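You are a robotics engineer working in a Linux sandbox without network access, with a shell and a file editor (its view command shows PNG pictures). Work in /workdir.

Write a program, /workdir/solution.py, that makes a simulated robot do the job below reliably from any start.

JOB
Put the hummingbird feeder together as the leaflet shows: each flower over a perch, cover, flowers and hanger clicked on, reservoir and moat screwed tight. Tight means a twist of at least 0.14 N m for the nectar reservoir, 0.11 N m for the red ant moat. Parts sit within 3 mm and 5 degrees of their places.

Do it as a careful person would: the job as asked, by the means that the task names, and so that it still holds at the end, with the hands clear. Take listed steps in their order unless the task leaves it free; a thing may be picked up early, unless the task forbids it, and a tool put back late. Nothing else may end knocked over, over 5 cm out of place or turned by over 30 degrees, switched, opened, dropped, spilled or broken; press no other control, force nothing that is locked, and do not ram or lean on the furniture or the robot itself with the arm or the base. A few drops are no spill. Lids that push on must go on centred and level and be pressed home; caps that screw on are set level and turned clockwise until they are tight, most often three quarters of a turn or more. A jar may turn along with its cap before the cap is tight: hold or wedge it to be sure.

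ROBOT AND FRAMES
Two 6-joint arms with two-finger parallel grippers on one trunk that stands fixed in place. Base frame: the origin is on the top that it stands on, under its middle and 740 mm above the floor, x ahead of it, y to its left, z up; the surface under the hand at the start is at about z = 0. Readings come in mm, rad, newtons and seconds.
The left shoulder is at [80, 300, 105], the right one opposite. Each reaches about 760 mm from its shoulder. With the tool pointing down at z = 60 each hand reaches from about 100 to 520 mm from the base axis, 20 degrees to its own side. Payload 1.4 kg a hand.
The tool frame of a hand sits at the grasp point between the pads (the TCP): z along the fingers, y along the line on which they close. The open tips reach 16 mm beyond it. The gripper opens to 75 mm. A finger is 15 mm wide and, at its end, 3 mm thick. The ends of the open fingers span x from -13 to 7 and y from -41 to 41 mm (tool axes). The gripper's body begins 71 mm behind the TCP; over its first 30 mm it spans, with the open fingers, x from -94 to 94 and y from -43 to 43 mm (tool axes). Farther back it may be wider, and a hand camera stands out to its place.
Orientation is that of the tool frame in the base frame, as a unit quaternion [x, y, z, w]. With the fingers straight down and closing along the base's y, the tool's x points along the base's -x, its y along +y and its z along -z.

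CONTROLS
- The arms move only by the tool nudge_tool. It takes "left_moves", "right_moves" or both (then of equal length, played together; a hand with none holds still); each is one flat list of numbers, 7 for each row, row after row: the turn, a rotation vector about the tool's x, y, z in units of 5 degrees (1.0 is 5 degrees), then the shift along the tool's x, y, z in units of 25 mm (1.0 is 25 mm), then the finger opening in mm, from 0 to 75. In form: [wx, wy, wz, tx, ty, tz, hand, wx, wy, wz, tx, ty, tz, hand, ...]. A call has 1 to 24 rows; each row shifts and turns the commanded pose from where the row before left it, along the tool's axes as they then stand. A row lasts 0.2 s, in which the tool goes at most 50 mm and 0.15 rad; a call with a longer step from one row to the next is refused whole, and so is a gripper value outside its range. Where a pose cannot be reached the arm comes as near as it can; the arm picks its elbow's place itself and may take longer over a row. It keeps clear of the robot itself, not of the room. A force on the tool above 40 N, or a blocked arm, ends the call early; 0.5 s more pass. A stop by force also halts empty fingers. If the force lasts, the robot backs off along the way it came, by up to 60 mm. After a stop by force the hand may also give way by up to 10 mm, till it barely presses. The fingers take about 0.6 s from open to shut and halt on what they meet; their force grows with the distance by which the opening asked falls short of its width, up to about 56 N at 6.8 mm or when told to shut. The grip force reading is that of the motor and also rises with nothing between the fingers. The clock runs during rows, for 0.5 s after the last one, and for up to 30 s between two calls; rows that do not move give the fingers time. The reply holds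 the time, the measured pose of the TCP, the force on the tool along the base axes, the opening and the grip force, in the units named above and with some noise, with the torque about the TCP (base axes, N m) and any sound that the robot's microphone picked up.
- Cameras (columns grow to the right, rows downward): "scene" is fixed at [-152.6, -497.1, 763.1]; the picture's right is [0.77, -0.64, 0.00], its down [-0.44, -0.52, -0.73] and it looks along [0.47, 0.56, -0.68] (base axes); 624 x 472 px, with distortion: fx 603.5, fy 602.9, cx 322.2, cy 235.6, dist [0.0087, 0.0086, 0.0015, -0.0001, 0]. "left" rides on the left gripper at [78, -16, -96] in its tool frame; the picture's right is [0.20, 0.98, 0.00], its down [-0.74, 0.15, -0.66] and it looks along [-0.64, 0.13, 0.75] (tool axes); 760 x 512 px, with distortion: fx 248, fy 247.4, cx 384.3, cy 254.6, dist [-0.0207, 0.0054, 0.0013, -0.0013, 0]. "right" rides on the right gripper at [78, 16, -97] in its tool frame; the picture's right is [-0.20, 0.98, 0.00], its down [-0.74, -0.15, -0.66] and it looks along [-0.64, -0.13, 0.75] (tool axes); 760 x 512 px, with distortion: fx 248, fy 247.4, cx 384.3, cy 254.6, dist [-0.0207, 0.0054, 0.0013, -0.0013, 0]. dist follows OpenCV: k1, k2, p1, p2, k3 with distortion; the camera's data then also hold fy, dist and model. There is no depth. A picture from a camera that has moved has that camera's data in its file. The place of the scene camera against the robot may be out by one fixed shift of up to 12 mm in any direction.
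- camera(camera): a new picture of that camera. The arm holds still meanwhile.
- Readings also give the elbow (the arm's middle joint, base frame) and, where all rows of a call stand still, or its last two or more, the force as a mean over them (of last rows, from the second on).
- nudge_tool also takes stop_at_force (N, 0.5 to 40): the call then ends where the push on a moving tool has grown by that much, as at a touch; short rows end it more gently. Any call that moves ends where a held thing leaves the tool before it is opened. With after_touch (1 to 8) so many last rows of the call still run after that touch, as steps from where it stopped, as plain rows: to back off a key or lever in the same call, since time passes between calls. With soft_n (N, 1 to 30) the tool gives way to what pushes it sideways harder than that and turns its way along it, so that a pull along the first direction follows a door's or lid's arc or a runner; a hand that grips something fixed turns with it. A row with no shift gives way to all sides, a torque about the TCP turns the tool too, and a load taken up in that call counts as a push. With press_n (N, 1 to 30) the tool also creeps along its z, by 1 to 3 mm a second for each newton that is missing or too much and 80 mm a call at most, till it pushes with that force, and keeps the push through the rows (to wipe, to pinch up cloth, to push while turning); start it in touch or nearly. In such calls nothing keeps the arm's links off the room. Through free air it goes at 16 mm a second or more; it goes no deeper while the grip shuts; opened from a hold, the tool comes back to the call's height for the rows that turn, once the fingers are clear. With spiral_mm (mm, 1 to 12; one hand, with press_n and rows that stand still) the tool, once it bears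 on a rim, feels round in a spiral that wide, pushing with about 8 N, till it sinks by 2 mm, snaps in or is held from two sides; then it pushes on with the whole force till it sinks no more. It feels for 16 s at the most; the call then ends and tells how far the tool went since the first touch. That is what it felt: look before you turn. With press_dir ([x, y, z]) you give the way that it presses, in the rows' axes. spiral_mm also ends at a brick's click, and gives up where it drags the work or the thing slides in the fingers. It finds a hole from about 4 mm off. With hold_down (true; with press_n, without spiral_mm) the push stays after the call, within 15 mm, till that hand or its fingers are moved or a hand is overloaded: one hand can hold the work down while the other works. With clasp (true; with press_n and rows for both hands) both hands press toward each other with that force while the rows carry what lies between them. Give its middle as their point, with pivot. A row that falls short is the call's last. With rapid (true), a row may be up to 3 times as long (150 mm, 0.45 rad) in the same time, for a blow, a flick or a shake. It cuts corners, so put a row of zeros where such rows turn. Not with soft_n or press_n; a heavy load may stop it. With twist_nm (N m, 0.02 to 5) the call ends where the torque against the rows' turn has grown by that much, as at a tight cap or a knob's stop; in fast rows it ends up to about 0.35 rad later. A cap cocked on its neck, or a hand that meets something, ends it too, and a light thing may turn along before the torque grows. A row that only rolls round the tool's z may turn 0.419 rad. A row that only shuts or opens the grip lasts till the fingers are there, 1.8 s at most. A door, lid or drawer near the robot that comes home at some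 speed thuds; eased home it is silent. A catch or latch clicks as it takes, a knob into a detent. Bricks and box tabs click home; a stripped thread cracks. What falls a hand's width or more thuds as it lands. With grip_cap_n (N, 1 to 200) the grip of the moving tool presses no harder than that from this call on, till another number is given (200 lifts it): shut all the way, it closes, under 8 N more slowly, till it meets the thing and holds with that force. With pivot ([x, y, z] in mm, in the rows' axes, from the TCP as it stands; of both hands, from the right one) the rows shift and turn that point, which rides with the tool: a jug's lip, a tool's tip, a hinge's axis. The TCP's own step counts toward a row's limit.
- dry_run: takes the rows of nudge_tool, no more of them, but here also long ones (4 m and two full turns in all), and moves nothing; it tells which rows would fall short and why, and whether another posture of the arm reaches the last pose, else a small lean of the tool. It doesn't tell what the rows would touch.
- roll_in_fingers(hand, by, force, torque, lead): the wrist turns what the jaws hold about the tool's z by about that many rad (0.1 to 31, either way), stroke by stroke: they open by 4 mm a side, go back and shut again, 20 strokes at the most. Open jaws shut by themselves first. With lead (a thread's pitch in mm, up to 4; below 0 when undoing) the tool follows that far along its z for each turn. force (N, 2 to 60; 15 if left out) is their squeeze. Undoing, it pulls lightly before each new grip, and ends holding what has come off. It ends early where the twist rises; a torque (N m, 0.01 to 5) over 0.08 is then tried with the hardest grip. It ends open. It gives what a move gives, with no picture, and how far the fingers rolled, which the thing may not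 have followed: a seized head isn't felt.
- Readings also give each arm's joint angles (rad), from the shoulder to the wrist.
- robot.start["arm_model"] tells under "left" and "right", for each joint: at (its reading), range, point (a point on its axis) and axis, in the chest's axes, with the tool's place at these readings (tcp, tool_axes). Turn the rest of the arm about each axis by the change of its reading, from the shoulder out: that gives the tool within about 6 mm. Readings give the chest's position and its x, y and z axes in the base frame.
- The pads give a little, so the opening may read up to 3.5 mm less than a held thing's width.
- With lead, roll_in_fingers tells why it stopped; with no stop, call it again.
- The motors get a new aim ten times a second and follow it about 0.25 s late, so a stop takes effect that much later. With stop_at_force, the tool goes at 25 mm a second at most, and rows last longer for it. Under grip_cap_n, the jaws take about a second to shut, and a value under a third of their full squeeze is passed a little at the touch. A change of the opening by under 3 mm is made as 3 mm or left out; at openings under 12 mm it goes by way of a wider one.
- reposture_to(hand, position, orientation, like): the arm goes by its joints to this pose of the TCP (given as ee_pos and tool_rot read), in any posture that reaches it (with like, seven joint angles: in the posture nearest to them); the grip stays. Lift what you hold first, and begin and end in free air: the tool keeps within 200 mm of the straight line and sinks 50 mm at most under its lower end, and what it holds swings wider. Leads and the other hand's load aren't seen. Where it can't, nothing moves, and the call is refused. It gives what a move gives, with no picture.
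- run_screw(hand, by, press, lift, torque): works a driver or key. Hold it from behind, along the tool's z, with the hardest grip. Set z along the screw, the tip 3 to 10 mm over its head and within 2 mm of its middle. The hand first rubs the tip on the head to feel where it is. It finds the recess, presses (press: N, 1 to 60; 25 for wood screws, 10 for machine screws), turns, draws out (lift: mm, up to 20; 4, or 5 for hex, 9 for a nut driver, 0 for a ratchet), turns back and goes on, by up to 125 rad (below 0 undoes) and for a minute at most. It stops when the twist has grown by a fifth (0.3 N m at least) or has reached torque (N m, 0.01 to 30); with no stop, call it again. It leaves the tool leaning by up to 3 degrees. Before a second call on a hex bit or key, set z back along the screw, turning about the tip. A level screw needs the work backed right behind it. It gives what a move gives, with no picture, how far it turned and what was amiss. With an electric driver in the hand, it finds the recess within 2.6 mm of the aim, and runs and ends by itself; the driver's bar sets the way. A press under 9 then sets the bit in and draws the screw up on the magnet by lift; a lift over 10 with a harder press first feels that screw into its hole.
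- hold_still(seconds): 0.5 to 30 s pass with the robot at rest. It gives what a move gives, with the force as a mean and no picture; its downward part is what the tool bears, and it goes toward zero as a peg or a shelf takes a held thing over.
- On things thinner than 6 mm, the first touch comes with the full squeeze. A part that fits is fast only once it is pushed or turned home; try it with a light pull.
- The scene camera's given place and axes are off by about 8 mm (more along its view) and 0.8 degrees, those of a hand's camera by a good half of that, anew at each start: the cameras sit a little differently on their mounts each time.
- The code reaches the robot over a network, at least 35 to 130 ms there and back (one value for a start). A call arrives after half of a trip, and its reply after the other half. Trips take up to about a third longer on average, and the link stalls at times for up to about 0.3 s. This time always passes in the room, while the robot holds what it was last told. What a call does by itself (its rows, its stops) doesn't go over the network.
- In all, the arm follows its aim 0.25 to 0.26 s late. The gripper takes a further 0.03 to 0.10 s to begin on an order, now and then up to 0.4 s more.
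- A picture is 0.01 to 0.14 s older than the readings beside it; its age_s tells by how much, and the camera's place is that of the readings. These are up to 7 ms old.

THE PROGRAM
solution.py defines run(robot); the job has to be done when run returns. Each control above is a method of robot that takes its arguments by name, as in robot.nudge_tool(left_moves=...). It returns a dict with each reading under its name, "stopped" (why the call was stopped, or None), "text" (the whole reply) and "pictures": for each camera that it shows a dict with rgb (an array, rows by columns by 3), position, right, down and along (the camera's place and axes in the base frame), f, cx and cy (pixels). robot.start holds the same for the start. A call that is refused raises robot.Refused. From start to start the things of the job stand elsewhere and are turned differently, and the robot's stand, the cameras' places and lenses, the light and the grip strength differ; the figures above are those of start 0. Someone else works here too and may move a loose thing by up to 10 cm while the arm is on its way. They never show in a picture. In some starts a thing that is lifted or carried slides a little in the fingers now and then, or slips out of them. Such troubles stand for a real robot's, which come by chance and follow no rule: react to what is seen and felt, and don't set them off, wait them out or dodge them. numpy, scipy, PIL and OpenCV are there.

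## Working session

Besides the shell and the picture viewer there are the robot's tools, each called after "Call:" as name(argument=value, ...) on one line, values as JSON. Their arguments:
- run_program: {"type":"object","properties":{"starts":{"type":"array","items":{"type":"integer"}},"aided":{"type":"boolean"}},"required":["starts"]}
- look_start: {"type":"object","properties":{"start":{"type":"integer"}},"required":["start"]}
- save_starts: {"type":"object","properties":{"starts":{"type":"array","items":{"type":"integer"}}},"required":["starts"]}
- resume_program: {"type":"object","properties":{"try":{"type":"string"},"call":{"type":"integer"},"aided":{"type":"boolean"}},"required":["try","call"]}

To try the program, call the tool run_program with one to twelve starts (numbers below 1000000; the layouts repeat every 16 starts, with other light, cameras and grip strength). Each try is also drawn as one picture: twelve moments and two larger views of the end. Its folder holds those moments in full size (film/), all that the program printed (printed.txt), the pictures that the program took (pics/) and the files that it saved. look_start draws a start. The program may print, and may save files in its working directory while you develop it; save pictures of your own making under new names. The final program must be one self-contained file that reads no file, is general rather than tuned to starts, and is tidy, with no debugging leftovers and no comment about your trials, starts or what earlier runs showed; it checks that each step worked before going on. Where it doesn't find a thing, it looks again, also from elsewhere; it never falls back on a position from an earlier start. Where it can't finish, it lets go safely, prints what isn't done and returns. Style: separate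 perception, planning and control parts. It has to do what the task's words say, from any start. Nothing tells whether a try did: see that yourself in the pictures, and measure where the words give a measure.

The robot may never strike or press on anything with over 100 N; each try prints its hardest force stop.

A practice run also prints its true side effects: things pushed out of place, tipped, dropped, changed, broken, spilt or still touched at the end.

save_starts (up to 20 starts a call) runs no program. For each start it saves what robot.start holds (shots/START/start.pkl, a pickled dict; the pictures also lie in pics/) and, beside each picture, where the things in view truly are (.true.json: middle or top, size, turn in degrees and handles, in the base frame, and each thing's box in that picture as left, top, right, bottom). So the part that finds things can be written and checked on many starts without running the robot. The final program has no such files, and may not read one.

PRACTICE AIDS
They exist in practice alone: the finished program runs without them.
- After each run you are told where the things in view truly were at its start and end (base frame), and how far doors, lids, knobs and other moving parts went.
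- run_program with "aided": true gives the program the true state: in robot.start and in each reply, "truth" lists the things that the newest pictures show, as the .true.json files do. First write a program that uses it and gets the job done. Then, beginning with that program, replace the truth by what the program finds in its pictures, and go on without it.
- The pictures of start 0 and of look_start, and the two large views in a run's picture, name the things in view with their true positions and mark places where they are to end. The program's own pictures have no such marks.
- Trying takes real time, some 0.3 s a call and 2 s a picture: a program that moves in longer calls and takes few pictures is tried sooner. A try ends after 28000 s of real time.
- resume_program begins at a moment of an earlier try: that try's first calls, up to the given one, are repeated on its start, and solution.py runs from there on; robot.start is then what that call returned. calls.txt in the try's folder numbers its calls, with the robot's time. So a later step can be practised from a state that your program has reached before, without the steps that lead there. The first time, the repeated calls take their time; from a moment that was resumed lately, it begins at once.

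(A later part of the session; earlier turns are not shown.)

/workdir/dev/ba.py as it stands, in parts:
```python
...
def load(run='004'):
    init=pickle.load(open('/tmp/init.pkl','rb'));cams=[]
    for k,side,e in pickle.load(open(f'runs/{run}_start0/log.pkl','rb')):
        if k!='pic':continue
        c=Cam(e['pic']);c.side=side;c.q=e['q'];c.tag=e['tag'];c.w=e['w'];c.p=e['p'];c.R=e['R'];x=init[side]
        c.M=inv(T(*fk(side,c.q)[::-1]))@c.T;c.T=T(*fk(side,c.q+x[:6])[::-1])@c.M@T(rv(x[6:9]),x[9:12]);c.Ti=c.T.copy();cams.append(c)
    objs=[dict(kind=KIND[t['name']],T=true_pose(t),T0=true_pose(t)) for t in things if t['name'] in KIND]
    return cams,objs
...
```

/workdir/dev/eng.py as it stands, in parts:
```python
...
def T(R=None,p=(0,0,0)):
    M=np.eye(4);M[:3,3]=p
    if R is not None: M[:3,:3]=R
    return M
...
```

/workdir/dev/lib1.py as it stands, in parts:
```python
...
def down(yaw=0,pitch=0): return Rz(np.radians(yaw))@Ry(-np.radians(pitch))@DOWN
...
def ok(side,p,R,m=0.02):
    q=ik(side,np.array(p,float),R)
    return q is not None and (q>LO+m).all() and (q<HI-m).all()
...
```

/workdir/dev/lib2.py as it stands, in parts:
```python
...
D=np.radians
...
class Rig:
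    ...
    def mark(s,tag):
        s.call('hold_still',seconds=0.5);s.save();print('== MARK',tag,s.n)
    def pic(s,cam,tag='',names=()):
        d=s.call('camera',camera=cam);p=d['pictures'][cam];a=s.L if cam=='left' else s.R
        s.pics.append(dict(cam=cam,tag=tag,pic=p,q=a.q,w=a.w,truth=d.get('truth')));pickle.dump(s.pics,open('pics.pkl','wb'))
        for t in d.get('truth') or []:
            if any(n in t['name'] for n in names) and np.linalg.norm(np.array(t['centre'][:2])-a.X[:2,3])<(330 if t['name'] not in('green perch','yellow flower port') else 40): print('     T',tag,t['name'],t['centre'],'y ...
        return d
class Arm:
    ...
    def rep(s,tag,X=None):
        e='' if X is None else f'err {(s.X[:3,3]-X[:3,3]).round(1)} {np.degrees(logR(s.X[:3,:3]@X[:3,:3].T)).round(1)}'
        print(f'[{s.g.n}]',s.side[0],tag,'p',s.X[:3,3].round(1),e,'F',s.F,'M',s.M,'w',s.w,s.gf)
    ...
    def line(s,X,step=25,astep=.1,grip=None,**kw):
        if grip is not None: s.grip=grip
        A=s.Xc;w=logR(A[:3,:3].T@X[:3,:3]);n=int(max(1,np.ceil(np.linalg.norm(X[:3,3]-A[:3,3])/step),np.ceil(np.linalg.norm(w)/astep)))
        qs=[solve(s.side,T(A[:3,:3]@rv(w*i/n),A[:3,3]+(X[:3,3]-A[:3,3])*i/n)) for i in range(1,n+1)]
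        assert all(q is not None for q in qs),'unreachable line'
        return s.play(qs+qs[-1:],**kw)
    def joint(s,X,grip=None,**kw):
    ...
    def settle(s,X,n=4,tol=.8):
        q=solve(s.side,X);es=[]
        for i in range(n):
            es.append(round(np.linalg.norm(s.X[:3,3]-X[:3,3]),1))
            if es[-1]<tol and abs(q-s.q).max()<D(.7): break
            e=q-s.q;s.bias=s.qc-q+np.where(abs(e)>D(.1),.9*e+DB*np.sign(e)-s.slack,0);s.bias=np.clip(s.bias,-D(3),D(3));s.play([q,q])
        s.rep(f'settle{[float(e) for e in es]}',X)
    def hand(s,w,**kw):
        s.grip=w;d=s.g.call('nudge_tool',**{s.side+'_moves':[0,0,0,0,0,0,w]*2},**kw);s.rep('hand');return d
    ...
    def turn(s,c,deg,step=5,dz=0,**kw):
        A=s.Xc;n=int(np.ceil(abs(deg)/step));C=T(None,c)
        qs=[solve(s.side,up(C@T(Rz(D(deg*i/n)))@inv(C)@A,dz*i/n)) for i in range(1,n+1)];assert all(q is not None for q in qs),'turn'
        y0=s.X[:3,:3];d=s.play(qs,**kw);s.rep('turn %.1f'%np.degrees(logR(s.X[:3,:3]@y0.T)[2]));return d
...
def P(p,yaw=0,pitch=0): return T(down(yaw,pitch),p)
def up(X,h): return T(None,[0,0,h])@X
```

```bash
cd /workdir; cat dev/shapes.py; cat dev/ba.py; cat dev/errm.py; cat dev/show.py; cat map.py
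```

```text
from eng import *
P0=dict(
 basin=dict(R=67,Ri=64,H=26,Rb=67,zf=5,Rf=63.5,rp=5,hp=19.5,lw=8.5,lr=92.3,lh=4.1,pr=84,pw=3.4,ph=20.7),
 cover=dict(R=70.5,h0=6,h=9.5,hd=10.5,Rc=18.7,Ri=14.5,H=29,sr=48.5,rs=3.8,sh=18.5,st=20,rd=2),
 baffle=dict(R=35,h=2.5,Rh=10,Ri=5.3,H=18),
 perch=dict(R=7.8,H=19,hw=3.7,aw=2.9,ah=3.5,bx=32,br=2.9,bl=22,bz=3),
 flower=dict(pc=7.2,pr=7,H=22,h=14,rs=8.7,ro=3.7),
 moat=dict(R=24,Ri=21,H=26,zf=4.5,rp=9,hp=28,rq=3.8,hq=39.5),
 hanger=dict(R=14,h=3,rb=8.5,hb=17,rc=6.5,hc=19.5,w=2.2,zc=46,rr=14,z0=27.5,a0=-0.7,a1=3.56),
 block=dict(w=40,h=7,R=30,Ri=14.7,H=26),
 bottle=dict(rn=13.9,z1=17,rf=18.3,z2=21,r2=14.5,z3=25,R=29,z4=50,z5=121.3,r6=25,z6=129,r7=18.6,z7=132.5,z8=135.3,rs=3.8,H=149))
PH=0
class D:
    def __init__(s,d): s.__dict__.update(d)
def pieces(kind,d):
    p=D(d)
    if kind=='basin':
        out=[lathe([(p.Rb,0),(p.R,p.H),(p.Ri,p.H),(p.Rf,p.zf)],72),lathe([(p.rp,p.zf),(p.rp,p.hp)],16)]
        for k in range(4):
            M=T(Rz(k*np.pi/2+np.pi/4));sq=lambda w,z:np.c_[rect(p.pr-w,p.pr+w,-w,w),[z]*4]
            out+=[moved(prism(rect(65,p.lr,-p.lw,p.lw),0,p.lh),M),moved(skin([sq(p.pw,p.lh),sq(p.pw,p.ph)]),M)]
        return out
    if kind=='cover':
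        return [lathe([(p.R,p.h0),(p.R,p.h),(p.Rc,p.hd),(p.Rc,p.H),(p.Ri,p.H),(p.Ri,1)],72)]+[lathe([(p.rs,p.h),(p.rs,p.sh),(3,p.st),(p.rd,p.st),(p.rd,p.st+.1)],16,(p.sr*np.cos(a),p.sr*np.sin(a))) for a in np.arange(4)*np.pi/2+np.pi/4]
    if kind=='baffle': return [lathe([(p.R,0),(p.R,p.h),(p.Rh,p.h),(p.Rh,p.H),(p.Ri,p.H),(p.Ri,1)],40)]
    if kind=='perch':
        a=np.arange(24)*np.pi/12;c=np.c_[np.cos(a),np.sin(a)];sq=c/abs(c).max(1)[:,None]*p.hw;ring=lambda xy,z:np.c_[xy,np.full(24,z)]
        bar=lathe([(p.br*.5,-p.bl+.4),(p.br*.87,-p.bl+1.5),(p.br,-p.bl+3),(p.br,p.bl-3),(p.br*.87,p.bl-1.5),(p.br*.5,p.bl-.4)],12)
        return [skin([ring(c*p.R,0),ring(c*p.R,p.H),ring(sq,p.H),ring(sq,1)]),moved(lathe([(p.aw,6),(p.aw,p.bx)],12),T(rv([0,np.pi/2,0]),(0,0,p.ah))),moved(bar,T(rv([np.pi/2,0,0]),(p.bx,0,p.bz)))]
    if kind=='flower':
        a=np.arange(48)*np.pi/24;b=(a+PH)%(np.pi/3)-np.pi/6;r=p.pc*np.cos(b)+np.sqrt(p.pr**2-(p.pc*np.sin(b))**2)
        return [prism(np.c_[r*np.cos(a),r*np.sin(a)],p.h,p.H),lathe([(p.rs,0),(p.rs,p.h)],24),lathe([(p.ro,p.H),(p.ro,p.H+.1)],16)]
    if kind=='moat': return [lathe([(p.R,0),(p.R,p.H),(p.Ri,p.H),(p.Ri,p.zf),(p.rp,p.zf),(p.rp,p.hp),(p.rq,p.hp),(p.rq,p.hq)],40)]
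    if kind=='hanger':
        a=np.linspace(p.a0,p.a1,20);path=np.vstack([[0,0,p.hc],[0,0,p.z0],np.c_[p.rr*np.cos(a+0),0*a,p.zc+p.rr*np.sin(a)]])
        return [lathe([(p.R,0),(p.R,p.h),(p.rb,p.h),(p.rb,p.hb),(p.rc,p.hc)],24),tube(path,p.w)]
    if kind=='block': return [prism(rect(-p.w,p.w,-p.w,p.w),0,p.h),lathe([(p.R,p.h),(p.R,p.H),(p.Ri,p.H),(p.Ri,p.h)],40)]
    if kind=='bottle': return [lathe([(p.rn,0),(p.rn,p.z1),(p.rf,p.z1),(p.rf,p.z2),(p.r2,p.z2),(p.r2,p.z3),(p.R,p.z4),(p.R,p.z5),(p.r6,p.z6),(p.r7,p.z7),(p.r7,p.z8),(p.rs,p.z8),(p.rs,p.H)],32)]
def fingers(w):
    out=[]
    for sg in(1,-1):
        rings=[np.c_[rect(x0,x1,w/2,w/2+t),[z]*4] for z,x0,x1,t in((-72,-94,9,30),(-56,-94,9,28),(-42,-62,9,20),(-10,-26,9,9),(16.5,-6,8,3.5))]
        if sg<0: rings=[(r*[1,-1,1])[::-1] for r in rings]
        out.append(skin(rings))
    return Mesh(out+[prism(rect(-94,9,-55,55),-95,-65)])
KIND={'feeder basin':'basin','white baffle ring':'baffle','green perch':'perch','feeder cover':'cover','yellow flower port':'flower','nectar reservoir':'bottle','red ant moat':'moat','hanger':'hanger','drying block':'block'}
HUE=dict(basin=(0,.85,.5),cover=(0,.85,.5),moat=(0,.85,.5),perch=(0,-.85,.5),flower=(0,0,1),block=(0,.1,1),bottle=(0.,1,0),baffle=(1,0,0),hanger=(-1,0,0))
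import sys;sys.path.insert(0,'/workdir/dev')
from lib1 import *
from shapes import *
from sheet import sheet
import json,copy
things=json.load(open('shots/0/pics/000_scene.true.json'))['things']
def true_pose(t):
    k=KIND[t['name']];c=np.array(t['centre'],float);a=np.radians(t['yaw'])
    if k=='perch': R=Rz(a);return T(R,np.r_[c[:2],0]-R@[13.7,0,0])
    if k=='bottle':
        u=Rz(np.radians(32))@[1,0,0];R=np.array([np.cross([0,0,1],u),[0,0,1],u]).T;return T(R,c-u*74.5)
    if k=='hanger':
        u=Rz(np.radians(-88))@[np.cos(.19),0,-np.sin(.19)];x=Rz(a)@[1,0,0];R=np.array([x,np.cross(u,x),u]).T;return T(R,c-u*31.5)
    return T(Rz(a),np.r_[c[:2],0])
def load(run='004'):
    init=pickle.load(open('/tmp/init.pkl','rb'));cams=[]
    for k,side,e in pickle.load(open(f'runs/{run}_start0/log.pkl','rb')):
        if k!='pic':continue
        c=Cam(e['pic']);c.side=side;c.q=e['q'];c.tag=e['tag'];c.w=e['w'];c.p=e['p'];c.R=e['R'];x=init[side]
        c.M=inv(T(*fk(side,c.q)[::-1]))@c.T;c.T=T(*fk(side,c.q+x[:6])[::-1])@c.M@T(rv(x[6:9]),x[9:12]);c.Ti=c.T.copy();cams.append(c)
    objs=[dict(kind=KIND[t['name']],T=true_pose(t),T0=true_pose(t)) for t in things if t['name'] in KIND]
    return cams,objs
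def collect(c,objs,meshes,R,maxd=330,sp=3):
    Ci=inv(c.T);bodies=[(fingers(c.w+3),inv(c.M))];idx=[]
    for j,o in enumerate(objs):
        m=meshes[o['kind']];M=Ci@o['T'];C=app(M,m.mid)
        if C[2]+m.rad>40 and np.linalg.norm(C)<maxd+150 and abs(C[0])<1.6*C[2]+2*m.rad and abs(C[1])<1.1*C[2]+2*m.rad: bodies.append((m,M));idx.append(j)
    out=[]
    for b,j in enumerate(idx,1):
        if np.linalg.norm(app(bodies[b][1],bodies[b][0].mid))>maxd: continue
        o=outline(c,bodies,b,sp)
        if o is None or len(o['u'])<8: continue
        kind=objs[j]['kind'];o['plain']=o['behind']<0
        o['off'],o['e']=measure(c,o,R,HUE[kind],o['plain']&(kind!='bottle'));o['j']=j;out.append(o)
    return out
def overlay(c,O,centre,half,size=500):
    s=size/(2*half);M=np.array([[-s,0,size/2+s*centre[0]],[0,-s,size/2+s*centre[1]]],float)
    im=cv2.warpAffine(c.rgb,M,(size,size),flags=cv2.INTER_CUBIC);im=(255*(im/255.)**0.7).astype(np.uint8)
    for o in O:
        for u,n,f,e in zip(o['u'],o['n'],o['off'],o['e']):
            a=(M@np.r_[u,1]*16).astype(int);b=(M@np.r_[u+n*f,1]*16).astype(int)
            if e>2: cv2.line(im,tuple(a),tuple(b),(0,255,255),1,cv2.LINE_AA,4)
            cv2.circle(im,tuple(a),20,(0,0,255),-1,cv2.LINE_AA,4)
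    return im
def step(cams,objs,P,R,free_shape=(),free_obj=True,kinds=None,sig=0.5,fixed=()):
    meshes={k:Mesh(pieces(k,P[k])) for k in P}
    sp=[(k,n) for k in free_shape for n in P[k] if (k,n) not in fixed];dV={}
    for k,n in sp:
        d=dict(P[k]);d[n]+=0.01;dV[k,n]=(np.vstack([v for v,f in pieces(k,d)])-meshes[k].V)/0.01
    nc,no=len(cams),len(objs);N=6*(nc+no)+len(sp);H=np.zeros((N,N));g=np.zeros(N);allr=[]
    for i,c in enumerate(cams):
        c.O=collect(c,objs,meshes,R)
        for o in c.O:
            ob=objs[o['j']];k=ob['kind']
            if kinds and k not in kinds: continue
            C=o['C'];n=o['n']*c.f;G=np.c_[n,-(n*C[:,:2]).sum(1)/C[:,2]]/C[:,2:]
            M=inv(c.T)@ob['T'];Go=G@M[:3,:3];X=app(inv(M),C)
            cols=list(range(6*i,6*i+6))+list(range(6*(nc+o['j']),6*(nc+o['j'])+6));J=[-np.cross(C,G),-G,np.cross(X,Go),Go]
            for z,(kk,nn) in enumerate(sp):
                if kk==k:
                    d=dV[k,nn];d=d[o['E'][:,0]]*(1-o['t'][:,None])+d[o['E'][:,1]]*o['t'][:,None];J.append((d*Go).sum(1)[:,None]);cols.append(6*(nc+no)+z)
            J=np.hstack(J);r=o['off'];w=np.clip(o['e']/8,0,1)**2/(1+(r/(R/3))**2)*np.where(o['plain'],1,0.5)/sig**2/4
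            H[np.ix_(cols,cols)]+=J.T@(J*w[:,None]);g[cols]+=J.T@(w*r);allr+=list(r[o['e']>5])
        D_=inv(c.T)@c.Ti;W=np.r_[[1/0.03**2]*3,[1/6**2]*3];H[range(6*i,6*i+6),range(6*i,6*i+6)]+=W;g[6*i:6*i+6]+=W*np.r_[logR(D_[:3,:3]),D_[:3,3]]
    for j,ob in enumerate(objs):
        a=6*(nc+j);D_=inv(ob['T'])@ob['T0'];lying=ob['kind'] in('bottle','hanger')
        s=np.array([.1,.1,.1,3,3,3] if lying else [1e-4,1e-4,.01,.3 if ob['kind']!='perch' else .5,.3,0.01])
        if not free_obj: s=s*1e-3
        H[range(a,a+6),range(a,a+6)]+=1/s**2;g[a:a+6]+=np.r_[logR(D_[:3,:3]),D_[:3,3]]/s**2
    for z in range(len(sp)): H[6*(nc+no)+z,6*(nc+no)+z]+=1/(1. if sp[z][1] not in('a0','a1') else .03)**2
    x=np.linalg.solve(H,g)
    for i,c in enumerate(cams): c.T=c.T@T(rv(x[6*i:6*i+3]),x[6*i+3:6*i+6]);c.H=H[6*i:6*i+6,6*i:6*i+6]
    for j,ob in enumerate(objs): a=6*(nc+j);ob['T']=ob['T']@T(rv(x[a:a+3]),x[a+3:a+6])
    for z,(k,n) in enumerate(sp): P[k][n]+=x[6*(nc+no)+z]
    print('R',R,'med',np.median(np.abs(allr)).round(3),len(allr),flush=True)
def show(cams,objs,P,kinds,fn,per=4,size=500,which=None):
    ims=[]
    for k in kinds:
        m=Mesh(pieces(k,P[k]));cs=[c for c in cams if KIND.get(c.tag)==k]
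        cs=[cs[i] for i in which] if which else cs[::max(1,len(cs)//per)][:per] if len(cs)!=6 else [cs[i] for i in(0,2,3,4)][:per]
        for c in cs:
            ob=min((o for o in objs if o['kind']==k),key=lambda o:np.linalg.norm(o['T'][:3,3]-c.p));X=app(ob['T'],m.V);u=c.proj(X);u=np.clip(u,0,[760,512])
            ims.append(overlay(c,c.O,(u.min(0)+u.max(0))/2,np.ptp(u,axis=0).max()*0.58,size))
    sheet(ims,per,fn)
import sys;sys.path.insert(0,'/workdir/dev')
from ba import *
from scipy.optimize import least_squares
def chain(side,q):
    p=np.array([60,300*SGN[side],105.]);A=[np.array([0,0,1.])];O=[p];R=Rz(q[0]);p=p+R@[20,0,0];C=[]
    for i,v in((1,[0,0,264]),(2,[-60,0,245]),(3,[0,0,74])):
        A.append(R[:,1]);O.append(p);R=R@Ry(q[i]);n=p+R@v;C.append((p+n)/2);p=n
    A.append(R[:,0]);O.append(p);R=R@Rx(q[4]);A.append(R[:,2]);O.append(p);R=R@Rz(q[5]);C+= [p+R@[0,0,15],p+R@[0,0,70]]
    return np.array(A),np.array(O),np.array(C)
def grav(side,q):
    A,O,C=chain(side,q);m=np.array([1.47,0.98,0.47,0.4,0.6]);t=np.zeros(6)
    for j in range(1,6):
        for k in range(j-1,5): t[j]+=A[j]@np.cross((C[k]-O[j])/1000,[0,0,-9.81*m[k]])
    return t
def fitm(D,parts,verbose=True):
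    side=D[0]['side'];M=D[0]['M'];names=[];sig=[]
    S=dict(off=[.05]*6,mount=[.008]*3+[4]*3,comp=[.01]*4,base=[.01]*3+[5]*3,scale=[.02]*6,back=[.01]*6,sin=[.01]*12,gs=[.01]*4,fr=[.5]*6)
    for k in parts: names+=[k]*len(S[k]);sig+=S[k]
    names=np.array(names);sig=np.array(sig)
    for d in D: d['g']=grav(side,d['q']);d['L']=np.linalg.cholesky(np.linalg.inv(np.linalg.inv(d['H'])+np.diag([.001**2]*3+[.2**2]*3))).T
    def pose(x,d):
        g=lambda k:x[names==k];q=d['q'].copy()
        if 'off' in parts:q+=g('off')
        if 'comp' in parts:q[1:5]+=g('comp')*d['g'][1:5]
        if 'gs' in parts:q[1:5]+=g('gs')*np.tanh(d['g'][1:5]/0.15)
        if 'scale' in parts:q+=g('scale')*d['q']
        if 'sin' in parts:q+=g('sin')[:6]*np.sin(d['q'])+g('sin')[6:]*np.cos(d['q'])
        if 'back' in parts:q+=g('back')*d['dir']
        if 'fr' in parts:q+=g('fr')*d['dq']
        X=T(*fk(side,q)[::-1])@M
        if 'mount' in parts:X=X@T(rv(g('mount')[:3]),g('mount')[3:])
        if 'base' in parts:B=T(None,[60,300*SGN[side],0]);X=B@T(rv(g('base')[:3]),g('base')[3:])@inv(B)@X
        return X
    def err(x,d): E=inv(d['T'])@pose(x,d);return np.r_[logR(E[:3,:3]),E[:3,3]]
    s=least_squares(lambda z:np.r_[np.concatenate([d['L']@err(z*sig,d) for d in D]),z],np.zeros(len(sig)),loss='soft_l1',f_scale=2);x=s.x*sig
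    E=np.array([err(x,d) for d in D])
    print(side,parts,'cost %.0f'%s.cost,'rms deg',np.degrees(E[:,:3].std(0)).round(2),'mm',E[:,3:].std(0).round(2))
    if verbose:
        for k in parts: v=x[names==k];print('     ',k,np.where(sig[names==k]<.1,np.degrees(v),v).round(2))
    return x,pose
import sys;sys.path.insert(0,'/workdir/dev')
import pickle,cv2,numpy as np,glob
from sheet import sheet
run=sorted(glob.glob('/workdir/runs/*'))[-1] if sys.argv[1]=='-' else glob.glob('/workdir/runs/'+sys.argv[1]+'*')[0]
P=pickle.load(open(run+'/pics.pkl','rb'));sel=[int(x) for x in sys.argv[2].split(',')] if len(sys.argv)>2 and sys.argv[2]!='a' else range(len(P))
half=int(sys.argv[3]) if len(sys.argv)>3 else 130
ims=[]
for i in sel:
    p=P[i];im=p['pic']['rgb']
    if p['cam']!='scene':
        cy=int(sys.argv[4]) if len(sys.argv)>4 else 250;im=im[max(0,cy-half):cy+half,384-half:384+half][::-1,::-1]
    im=cv2.resize(im,(480,480*im.shape[0]//im.shape[1]),interpolation=cv2.INTER_CUBIC);im=(255*(im/255.)**.75).astype(np.uint8)
    cv2.putText(im,f"{i} {p['cam']} {p['tag']}",(5,20),0,.6,(0,255,255),2);ims.append(im)
sheet(ims,min(4,len(ims)),'/tmp/s.png')
import json,numpy as np,cv2
col={'feeder basin':(0,0,150),'white baffle ring':(160,160,160),'green perch':(0,140,0),'feeder cover':(0,0,255),'yellow flower port':(0,200,220),'nectar reservoir':(180,150,255),'red ant moat':(50,0,200),'hanger':(0,0,0),'drying block':(80,160,200),'leaflet':(200,100,0)}
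S=0.3
W=np.full((4*300,4*480,3),255,np.uint8)
for s in range(16):
    im=np.full((300,480,3),255,np.uint8)
    P=lambda x,y:(int(240-y*S),int(270-x*S))
    t=json.load(open(f'shots/{s}/pics/000_scene.true.json'))
    for sy in(300,-300):
        cv2.circle(im,P(60,sy),int(35*S),(0,0,0),1); cv2.circle(im,P(60,sy),int(520*S),(220,220,220),1)
    cv2.circle(im,P(0,0),int(45*S),(0,0,0),1)
    for x in t['things']:
        c=x['centre'];n=x['name'];a=np.radians(x['yaw'])
        if n in('leaflet','drying block'):
            R=np.array([[np.cos(a),-np.sin(a)],[np.sin(a),np.cos(a)]])
            pts=[P(*(np.array(c[:2])+R@np.array([i*x['size'][0]/2,j*x['size'][1]/2]))) for i,j in((1,1),(1,-1),(-1,-1),(-1,1))]
            cv2.polylines(im,[np.array(pts)],True,col[n],2)
        else:
            r=x['size'][0]/2
            if n in('nectar reservoir','hanger'): cv2.circle(im,P(*c[:2]),int(x['size'][2]/2*S),col[n],1)
            cv2.circle(im,P(*c[:2]),int(r*S),col[n],-1)
    cv2.putText(im,str(s),(5,20),0,0.7,(0,0,0),2);cv2.rectangle(im,(0,0),(479,299),(0,0,0),1)
    W[300*(s//4):300*(s//4+1),480*(s%4):480*(s%4+1)]=im
cv2.imwrite('/tmp/map.png',W)
```

View /workdir/start0/pics/000_scene.png

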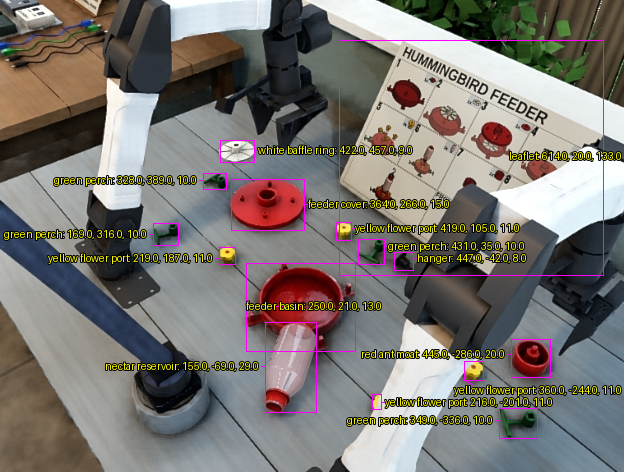

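```bash
cd /workdir; export OMP_NUM_THREADS=1; python3 map.py; python3 - <<E
import json
d=json.load(open('shots/0/pics/000_scene.true.json'))
for t in (d if isinstance(d,list) else d.get('things',d)): print(t)
E
```

```text
{'name': 'feeder basin', 'centre': [250.0, 21.0, 13.0], 'size': [144.0, 144.0, 26.0], 'yaw': -64.0, 'tilt': 0, 'foot_top_z': [0.0, 26.0], 'box': [246, 263, 355, 351]}
{'name': 'white baffle ring', 'centre': [422.0, 457.0, 9.0], 'size': [70.0, 70.0, 18.0], 'yaw': -120.0, 'tilt': 0, 'foot_top_z': [0.0, 18.0], 'box': [220, 140, 254, 162]}
{'name': 'green perch', 'centre': [169.0, 316.0, 10.0], 'size': [43.0, 44.0, 19.0], 'yaw': 160.0, 'tilt': 0, 'foot_top_z': [0.0, 19.0], 'box': [153, 223, 178, 245]}
{'name': 'green perch', 'centre': [328.0, 389.0, 10.0], 'size': [43.0, 44.0, 19.0], 'yaw': 97.0, 'tilt': 0, 'foot_top_z': [0.0, 19.0], 'box': [203, 173, 226, 189]}
{'name': 'green perch', 'centre': [349.0, -336.0, 10.0], 'size': [43.0, 44.0, 19.0], 'yaw': 141.0, 'tilt': 0, 'foot_top_z': [0.0, 19.0], 'box': [499, 408, 537, 438]}
{'name': 'green perch', 'centre': [431.0, 35.0, 10.0], 'size': [43.0, 44.0, 19.0], 'yaw': -166.0, 'tilt': 0, 'foot_top_z': [0.0, 19.0], 'box': [358, 239, 384, 264]}
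{'name': 'feeder cover', 'centre': [364.0, 266.0, 15.0], 'size': [141.0, 141.0, 29.0], 'yaw': -87.0, 'tilt': 0, 'foot_top_z': [0.0, 29.0], 'box': [231, 179, 304, 230]}
{'name': 'yellow flower port', 'centre': [219.0, 187.0, 11.0], 'size': [28.0, 28.0, 22.0], 'yaw': -86.0, 'tilt': 0, 'foot_top_z': [0.0, 22.0], 'box': [219, 247, 235, 264]}
{'name': 'yellow flower port', 'centre': [216.0, -201.0, 11.0], 'size': [28.0, 28.0, 22.0], 'yaw': -122.0, 'tilt': 0, 'foot_top_z': [0.0, 22.0], 'box': [372, 394, 381, 409]}
{'name': 'yellow flower port', 'centre': [419.0, 105.0, 11.0], 'size': [28.0, 28.0, 22.0], 'yaw': -137.0, 'tilt': 0, 'foot_top_z': [0.0, 22.0], 'box': [336, 222, 351, 240]}
{'name': 'yellow flower port', 'centre': [360.0, -244.0, 11.0], 'size': [28.0, 28.0, 22.0], 'yaw': -26.0, 'tilt': 0, 'foot_top_z': [0.0, 22.0], 'box': [464, 361, 483, 380]}
{'name': 'nectar reservoir', 'centre': [155.0, -69.0, 29.0], 'size': [58.0, 58.0, 149.0], 'yaw': -58.0, 'tilt': 89, 'foot_top_z': [-5.0, 63.0], 'box': [265, 322, 316, 412]}
{'name': 'red ant moat', 'centre': [445.0, -286.0, 20.0], 'size': [48.0, 48.0, 40.0], 'yaw': -120.0, 'tilt': 0, 'foot_top_z': [0.0, 40.0], 'box': [511, 339, 550, 377]}
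{'name': 'hanger', 'centre': [447.0, -42.0, 8.0], 'size': [34.0, 28.0, 63.0], 'yaw': 2.0, 'tilt': 101, 'foot_top_z': [-12.0, 28.0], 'box': [394, 252, 413, 270]}
{'name': 'drying block', 'centre': [410.0, -150.0, 13.0], 'size': [80.0, 80.0, 26.0], 'yaw': -90.0, 'tilt': 0, 'foot_top_z': [0.0, 26.0]}
{'name': 'leaflet', 'centre': [614.0, 20.0, 133.0], 'size': [420.0, 193.0, 265.0], 'yaw': -90.0, 'tilt': 0, 'foot_top_z': [0.0, 265.0], 'box': [339, 40, 603, 275]}
```

View /tmp/map.png

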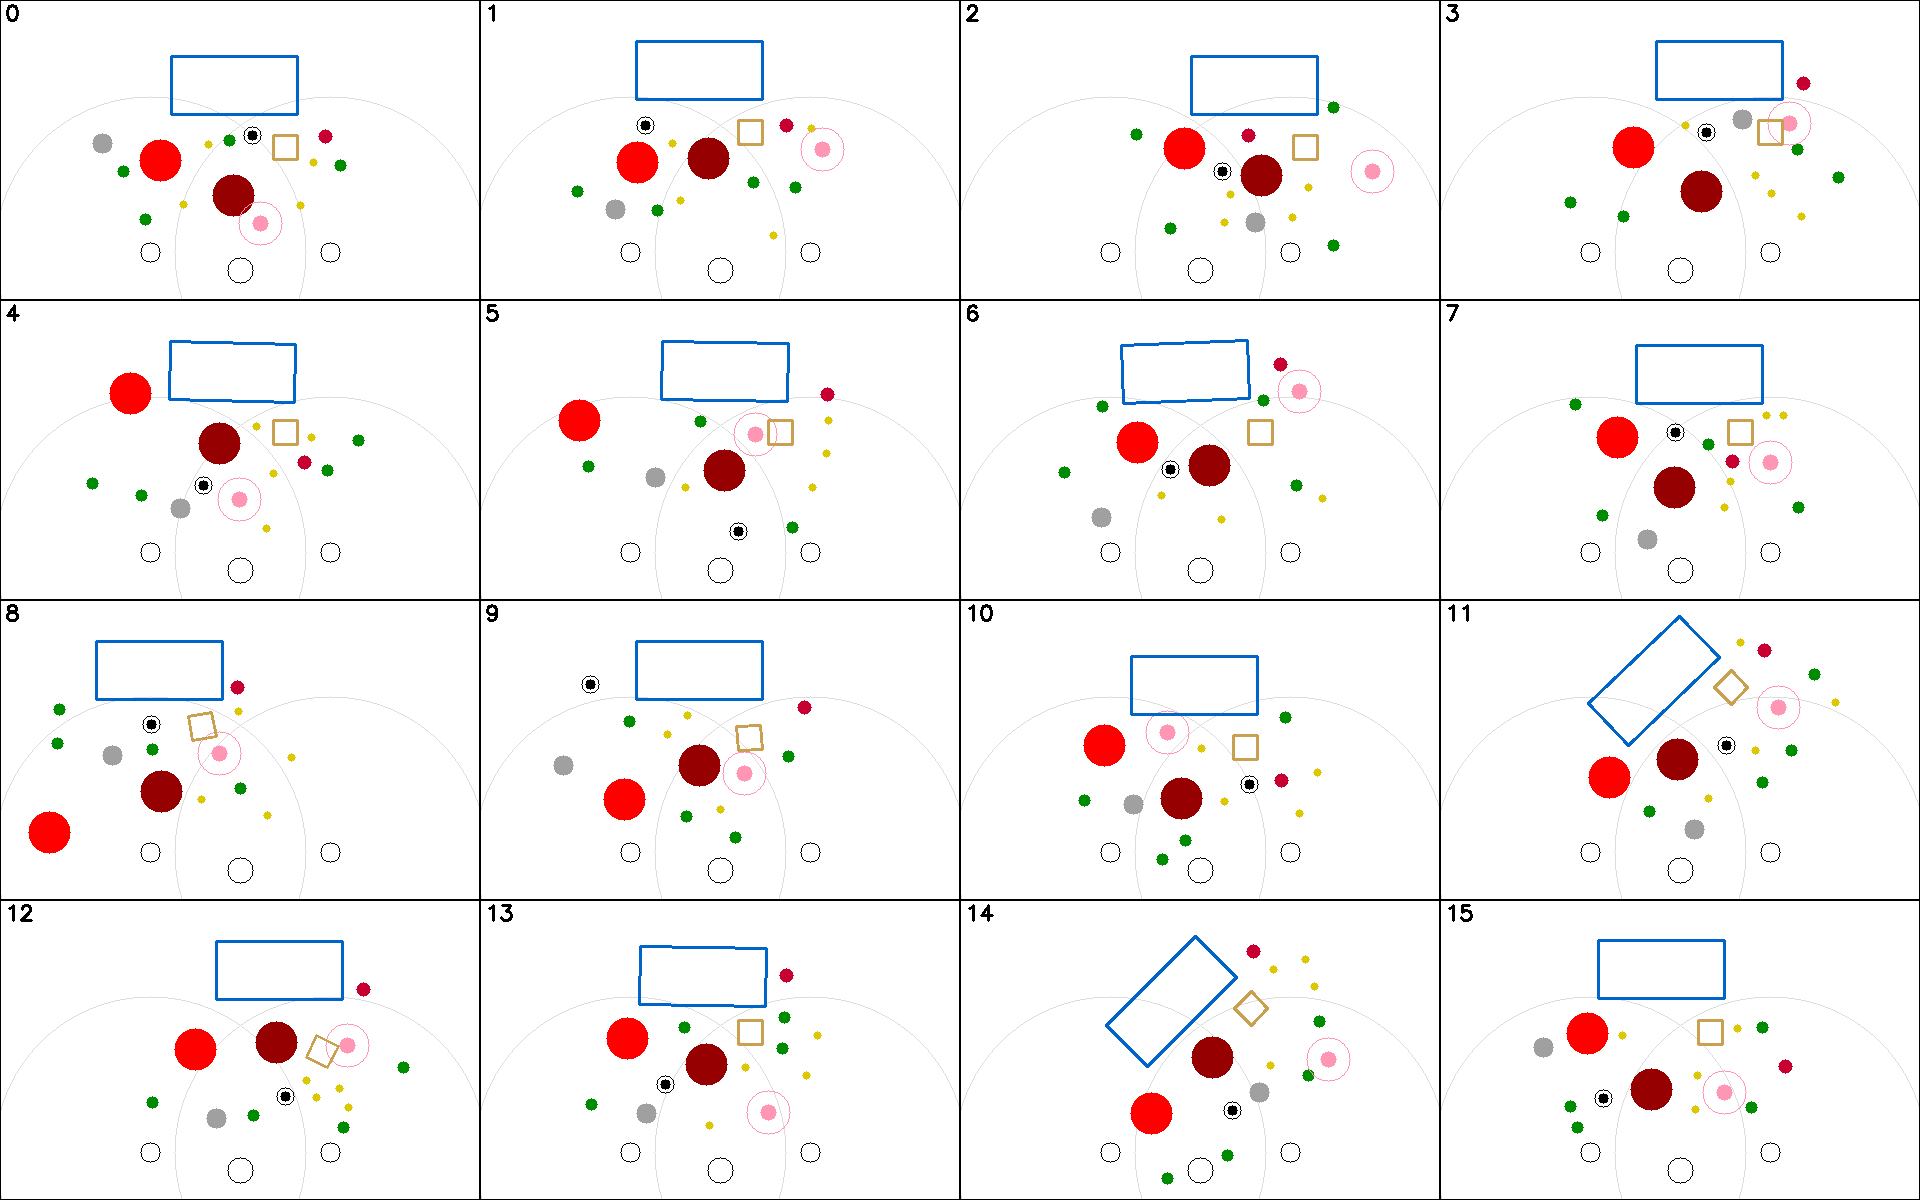

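```bash
cd /workdir; export OMP_NUM_THREADS=1; python3 - <<'E'
import sys;sys.path.insert(0,'dev')
from lib1 import *
def rng(r,z,pitch,m=0.06):
    ys=[y for y in range(-130,131,2) if ok('right',[60+r,-300,z],down(y,pitch),m)]
    if not ys: return '   -    '
    # longest run
    best=cur=[ys[0]]
    for y in ys[1:]:
        cur=cur+[y] if y-cur[-1]==2 else [y]
        if len(cur)>len(best):best=cur
    return '%4d:%3d'%(best[0],best[-1])
for z in(140,190,210,225):
    print('z',z)
    for pitch in(0,10,15,20,25,30,40,50,60,75,90):
        print(' p%2d'%pitch,' '.join(rng(r,z,pitch) for r in(200,250,300,350,400,450,500,550)))
E
```

```text
z 140
 p 0 -126:126 -122:122 -122:122 -120:-48 -120:-118    -        -        -    
 p10 -106:106 -116:116 -116:116 -102:102  -70: 70    -        -        -    
 p15  -98: 98 -106:106 -104:104  -94: 94  -76: 76  -42: 42    -        -    
 p20  -92: 92  -98: 98  -98: 98  -90: 90  -80: 80  -60: 60    -        -    
 p25  -88: 88  -94: 94  -92: 92  -88: 88  -80: 80  -66: 66  -40: 40    -    
 p30  -82: 82  -88: 88  -90: 90  -86: 86  -80: 80  -70: 70  -54: 54    -    
 p40  -76: 76  -82: 82  -84: 84  -84: 84  -80: 80  -74: 74  -64: 64  -46: 46
 p50  -68: 68  -76: 76  -80: 80  -80: 80  -78: 78  -74: 74  -70: 70  -58: 58
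 p60  -60: 60  -70: 70  -74: 74  -76: 76  -76: 76  -74: 74  -72: 72  -64: 64
 p75  -48: -6  -60: 60  -66: 66  -70: 70  -72: 72  -72: 72  -72: 72  -70: 70
 p90    -      -42:-38  -50:-22  -56: 56  -60: 60  -62: 62  -64: 64  -66: 66
z 190
 p 0    -        -        -        -        -        -        -        -    
 p10  -34: 34  -48: 48  -42: 42    -        -        -        -        -    
 p15  -52: 52  -60: 60  -60: 60  -50: 50  -12: 12    -        -        -    
 p20  -58: 58  -66: 66  -66: 66  -60: 60  -48: 48    -        -        -    
 p25  -60: 60  -68: 68  -70: 70  -66: 66  -58: 58  -40: 40    -        -    
 p30  -60: 60  -68: 68  -70: 70  -68: 68  -64: 64  -52: 52  -26: 26    -    
 p40  -58: 58  -68: 68  -70: 70  -70: 70  -68: 68  -62: 62  -52: 52  -24: 24
 p50  -56: 56  -66: 66  -70: 70  -72: 72  -70: 70  -68: 68  -62: 62  -48: 48
 p60  -50: 50  -62: 62  -68: 68  -70: 70  -70: 70  -70: 70  -66: 66  -58: 58
 p75  -42: 42  -56: 56  -62: 62  -66: 66  -70: 70  -70: 70  -70: 70  -66: 66
 p90  -28:-18  -42: 42  -50: 50  -56: 56  -60: 60  -62: 62  -64: 64  -66: 66
z 210
 p 0    -        -        -        -        -        -        -        -    
 p10    -        -        -        -        -        -        -        -    
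 p15  -22: 22  -38: 38  -38: 38  -18: 18    -        -        -        -    
 p20  -42: 42  -52: 52  -52: 52  -46: 46  -28: 28    -        -        -    
 p25  -48: 48  -56: 56  -60: 60  -56: 56  -46: 46  -22: 22    -        -    
 p30  -52: 52  -60: 60  -62: 62  -62: 62  -56: 56  -42: 42    -        -    
 p40  -52: 52  -62: 62  -66: 66  -66: 66  -64: 64  -58: 58  -44: 44    -    
 p50  -52: 52  -62: 62  -66: 66  -68: 68  -68: 68  -64: 64  -58: 58  -42: 42
 p60  -48: 48  -60: 60  -64: 64  -68: 68  -68: 68  -68: 68  -64: 64  -54: 54
 p75  -40: 40  -54: 54  -62: 62  -66: 66  -68: 68  -68: 68  -68: 68  -64: 64
 p90  -28:-14  -42: 42  -50: 50  -56: 56  -60: 60  -62: 62  -64: 64  -66: 66
z 225
 p 0    -        -        -        -        -        -        -        -    
 p10    -        -        -        -        -        -        -        -    
 p15    -        -        -        -        -        -        -        -    
 p20  -24: 24  -38: 38  -40: 40  -32: 32    -        -        -        -    
 p25  -38: 38  -48: 48  -50: 50  -48: 48  -36: 36    -        -        -    
 p30  -44: 44  -54: 54  -56: 56  -54: 54  -48: 48  -34: 34    -        -    
 p40  -48: 48  -58: 58  -62: 62  -62: 62  -60: 60  -54: 54  -38: 38    -    
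 p50  -48: 48  -58: 58  -64: 64  -66: 66  -64: 64  -62: 62  -54: 54  -36: 36
 p60  -46: 46  -56: 56  -64: 64  -66: 66  -66: 66  -66: 66  -62: 62  -52: 52
 p75  -40: 40  -54: 54  -60: 60  -64: 64  -68: 68  -68: 68  -68: 68  -64: 64
 p90  -28: -8  -42: 42  -50: 50  -56: 56  -60: 60  -62: 62  -64: 64  -66: 66
```

```bash
cd /workdir; cat > solution.py <<'E'
import sys;sys.path.insert(0,'/workdir/dev')
from lib2 import *
def pol(r,a): return np.array([r*np.cos(D(a)),r*np.sin(D(a)),0])
def find(d,name):
    return [t for t in d['truth'] if name in t['name']]
def run(robot):
    g=Rig(robot,('016_start0',245));L,R=g.L,g.R
    L.rep('start');X=L.Xc
    L.line(X@T(None,[40,0,0]),8);L.line(X@T(None,[90,0,0]),15)
    L.joint(P([200,220,200],-30,35));g.pic('left','feeder',['basin','nectar'])
    M=np.array([445,-286,0.])
    R.joint(P(M+[-20,0,90],2,28),grip=70);R.settle(P(M+[-20,0,90],2,28),1);d=g.pic('right','moat',['moat'])
    M[:2]=find(d,'moat')[0]['centre'][:2]
    X=P(M+[0,0,19],2,28);R.line(X@T(None,[0,0,-40]),10);R.settle(X@T(None,[0,0,-40]),2);R.line(X,5);R.settle(X,3)
    R.hand(0,grip_cap_n=20);g.pic('right','grip',['moat']);R.line(up(X,40),6);g.pic('right','lifted',['moat'])
    R.joint(P([380,-200,230],20,28));R.joint(P([250,-20,225],63+20,28));d=g.pic('left','near',['moat','nectar','basin'])
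    B=np.r_[find(d,'nectar')[0]['centre'][:2],0]
    X=P(B+[0,0,19+189],63+40,28);R.line(up(X,5),8);R.settle(X,4);g.pic('left','over',['moat','nectar','basin']);g.pic('right','over',['moat'])
    g.mark('moat over')
E
```

```text
(no output)
```

Call:
resume_program(try="016_start0", call=245, aided=true)

```text
start 0: the program ran to its end; ended at 378 s after 27 calls; force stops 0; side effects: hb moat is still touched; picture: runs/023_start0/film.png
truly, at the start (base frame, mm): feeder basin middle [250.0, 21.0, 13.0], turned -64.0 degrees; white baffle ring middle [422.0, 457.0, 9.0], turned -120.0 degrees; green perch middle [169.0, 316.0, 10.0], turned 160.0 degrees; green perch middle [328.0, 389.0, 10.0], turned 97.0 degrees; green perch middle [349.0, -336.0, 10.0], turned 141.0 degrees; green perch middle [431.0, 35.0, 10.0], turned -166.0 degrees; feeder cover middle [364.0, 266.0, 15.0], turned -87.0 degrees; yellow flower port middle [219.0, 187.0, 11.0], turned -86.0 degrees; yellow flower port middle [216.0, -201.0, 11.0], turned -122.0 degrees; yellow flower port middle [419.0, 105.0, 11.0], turned -137.0 degrees; yellow flower port middle [360.0, -244.0, 11.0], turned -26.0 degrees; nectar reservoir middle [155.0, -69.0, 29.0], turned -58.0 degrees; red ant moat middle [445.0, -286.0, 20.0], turned -120.0 degrees; hanger middle [447.0, -42.0, 8.0], turned 2.0 degrees; drying block middle [410.0, -150.0, 13.0], turned -90.0 degrees; leaflet middle [614.0, 20.0, 133.0], turned -90.0 degrees
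truly, at the end (base frame, mm): feeder basin middle [242.0, 66.0, 13.0], turned 86.0 degrees; white baffle ring middle [242.0, 66.0, 13.0], turned -42.0 degrees; green perch middle [169.0, 316.0, 10.0], turned 160.0 degrees; green perch middle [178.0, 140.0, 14.0], turned 131.0 degrees; green perch middle [349.0, -336.0, 10.0], turned 141.0 degrees; green perch middle [431.0, 35.0, 10.0], turned -166.0 degrees; feeder cover middle [242.0, 66.0, 34.0], turned -2.0 degrees; yellow flower port middle [219.0, 187.0, 11.0], turned -86.0 degrees; yellow flower port middle [216.0, -201.0, 11.0], turned -122.0 degrees; yellow flower port middle [419.0, 105.0, 11.0], turned -137.0 degrees; yellow flower port middle [360.0, -244.0, 11.0], turned -26.0 degrees; nectar reservoir middle [242.0, 66.0, 107.0], turned 42.0 degrees; red ant moat middle [242.0, 66.0, 206.0], turned -18.0 degrees; hanger middle [447.0, -42.0, 8.0], turned 2.0 degrees; drying block middle [410.0, -150.0, 13.0], turned -90.0 degrees; leaflet middle [614.0, 20.0, 133.0], turned -90.0 degrees
[245] l start p [241.6  76.1 150.5]  F [-0.9  0.5 -0.1] M [ 0.    0.01 -0.04] w 75.0 0.1
     T feeder feeder basin [242.0, 66.0, 13.0] yaw 86.0 tilt 0 [0.0, 26.0]
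     T feeder nectar reservoir [242.0, 66.0, 107.0] yaw 42.0 tilt 0 [32.0, 181.0]
[251] r settle[3.1] p [ 424.  -285.6   90.5] err [-1.   0.4  0.5] [0.2 0.2 0.1] F [-1.9  0.  -0.6] M [0.02 0.01 0.02] w 69.7 0.1
     T moat red ant moat [445.0, -286.0, 20.0] yaw -120.0 tilt 0 [0.0, 40.0]
[255] r settle[1.0, 1.0] p [ 425.7 -286.2   53.7] err [-0.6  0.5 -0.6] [ 0.2  0.1 -0. ] F [ 1.3 -0.3 -0.1] M [0.02 0.04 0.02] w 69.7 0.1
[257] r settle[1.2, 0.6] p [ 444.7 -285.6   18.7] err [-0.3  0.4 -0.3] [-0.1 -0.  -0.2] F [0.8 1.  1.2] M [-0.05 -0.02 -0.02] w 69.7 0.0
[258] r hand p [ 444.  -286.1   18.1]  F [-0.2  0.2  1. ] M [-0.02  0.   -0.05] w 48.2 16.8
     T grip red ant moat [445.0, -286.0, 20.0] yaw -120.0 tilt 0 [0.0, 40.0]
     T lifted red ant moat [444.0, -286.0, 56.0] yaw -120.0 tilt 0 [36.0, 76.0]
     T near feeder basin [242.0, 66.0, 13.0] yaw 86.0 tilt 0 [0.0, 26.0]
     T near nectar reservoir [242.0, 66.0, 107.0] yaw 42.0 tilt 0 [32.0, 181.0]
     T near red ant moat [252.0, -16.0, 225.0] yaw -39.0 tilt 0 [205.0, 246.0]
[269] r settle[5.1, 2.4, 2.9, 1.3] p [240.6  64.5 205.5] err [-1.4 -1.5 -2.5] [-0.3  0.3  0.1] F [ 0.6  1.2 -0.1] M [-0.07 -0.04 -0.01] w 48.2 16.7
     T over feeder basin [242.0, 66.0, 13.0] yaw 86.0 tilt 0 [0.0, 26.0]
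     T over nectar reservoir [242.0, 66.0, 107.0] yaw 42.0 tilt 0 [32.0, 181.0]
     T over red ant moat [242.0, 66.0, 205.0] yaw -18.0 tilt 1 [185.0, 226.0]
     T over red ant moat [242.0, 66.0, 205.0] yaw -18.0 tilt 1 [185.0, 226.0]
== MARK moat over 272
```

```bash
cd /workdir; python3 dev/show.py - 2,4,5,6 220 256
```

```text
(no output)
```

View /tmp/s.png

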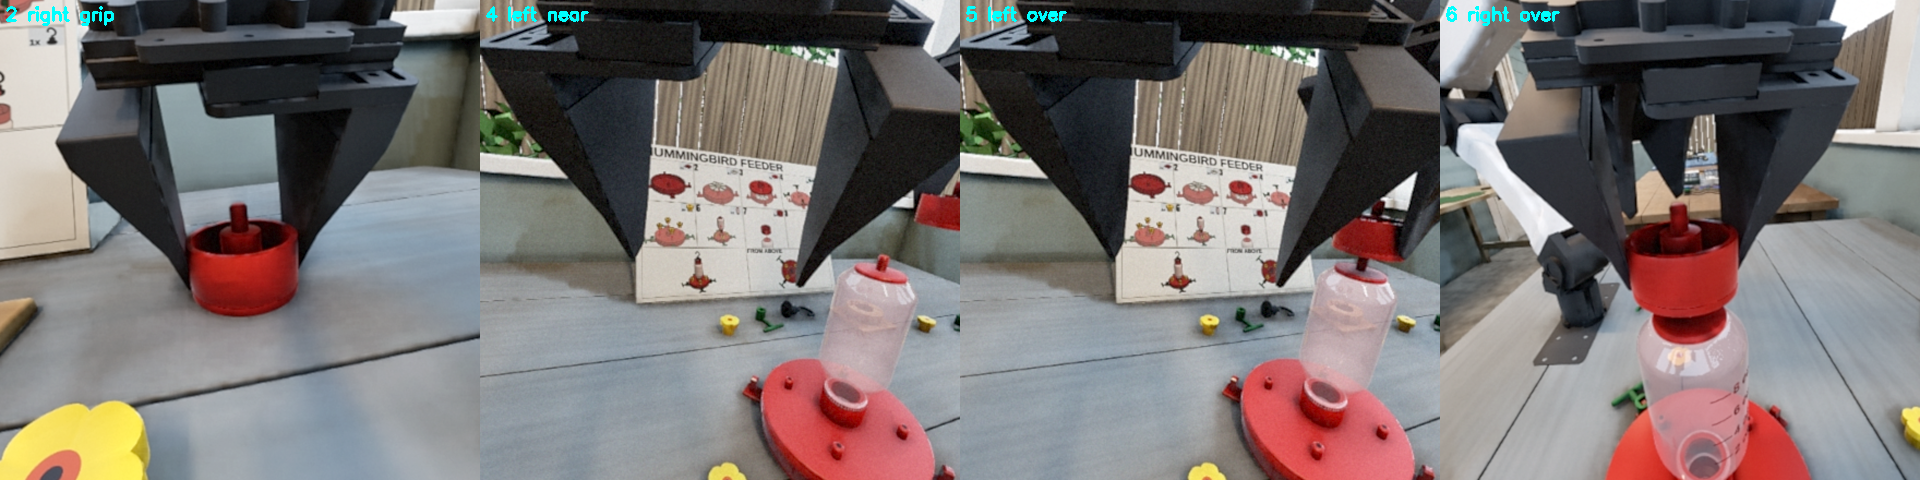

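```bash
cd /workdir; cat > solution.py <<'E'
import sys;sys.path.insert(0,'/workdir/dev')
from lib2 import *
def run(robot):
    g=Rig(robot,('023_start0',272));L,R=g.L,g.R
    B=np.array([242,66,0.]);X=R.Xc
    for i in range(5):
        X=up(X,-4);R.line(X,2);R.rep('down');g.pic('left','down',['moat'])
        if R.F[2]>4: break
    g.mark('moat on')
    for k in range(9):
        c=np.r_[R.X[:2,3],0]
        for j in range(3): R.turn(c,-30,5,dz=-.15)
        g.pic('left','turned',['moat','basin'])
        z=R.X[2,3];R.hand(64);R.line(up(R.Xc,1));R.turn(B,90,6);R.settle(P(B+[0,0,z],103,28),2);R.hand(0,grip_cap_n=18);R.line(up(R.Xc,-1.5));R.rep('regrip')
        g.mark('stroke')
E
```

```text
(no output)
```

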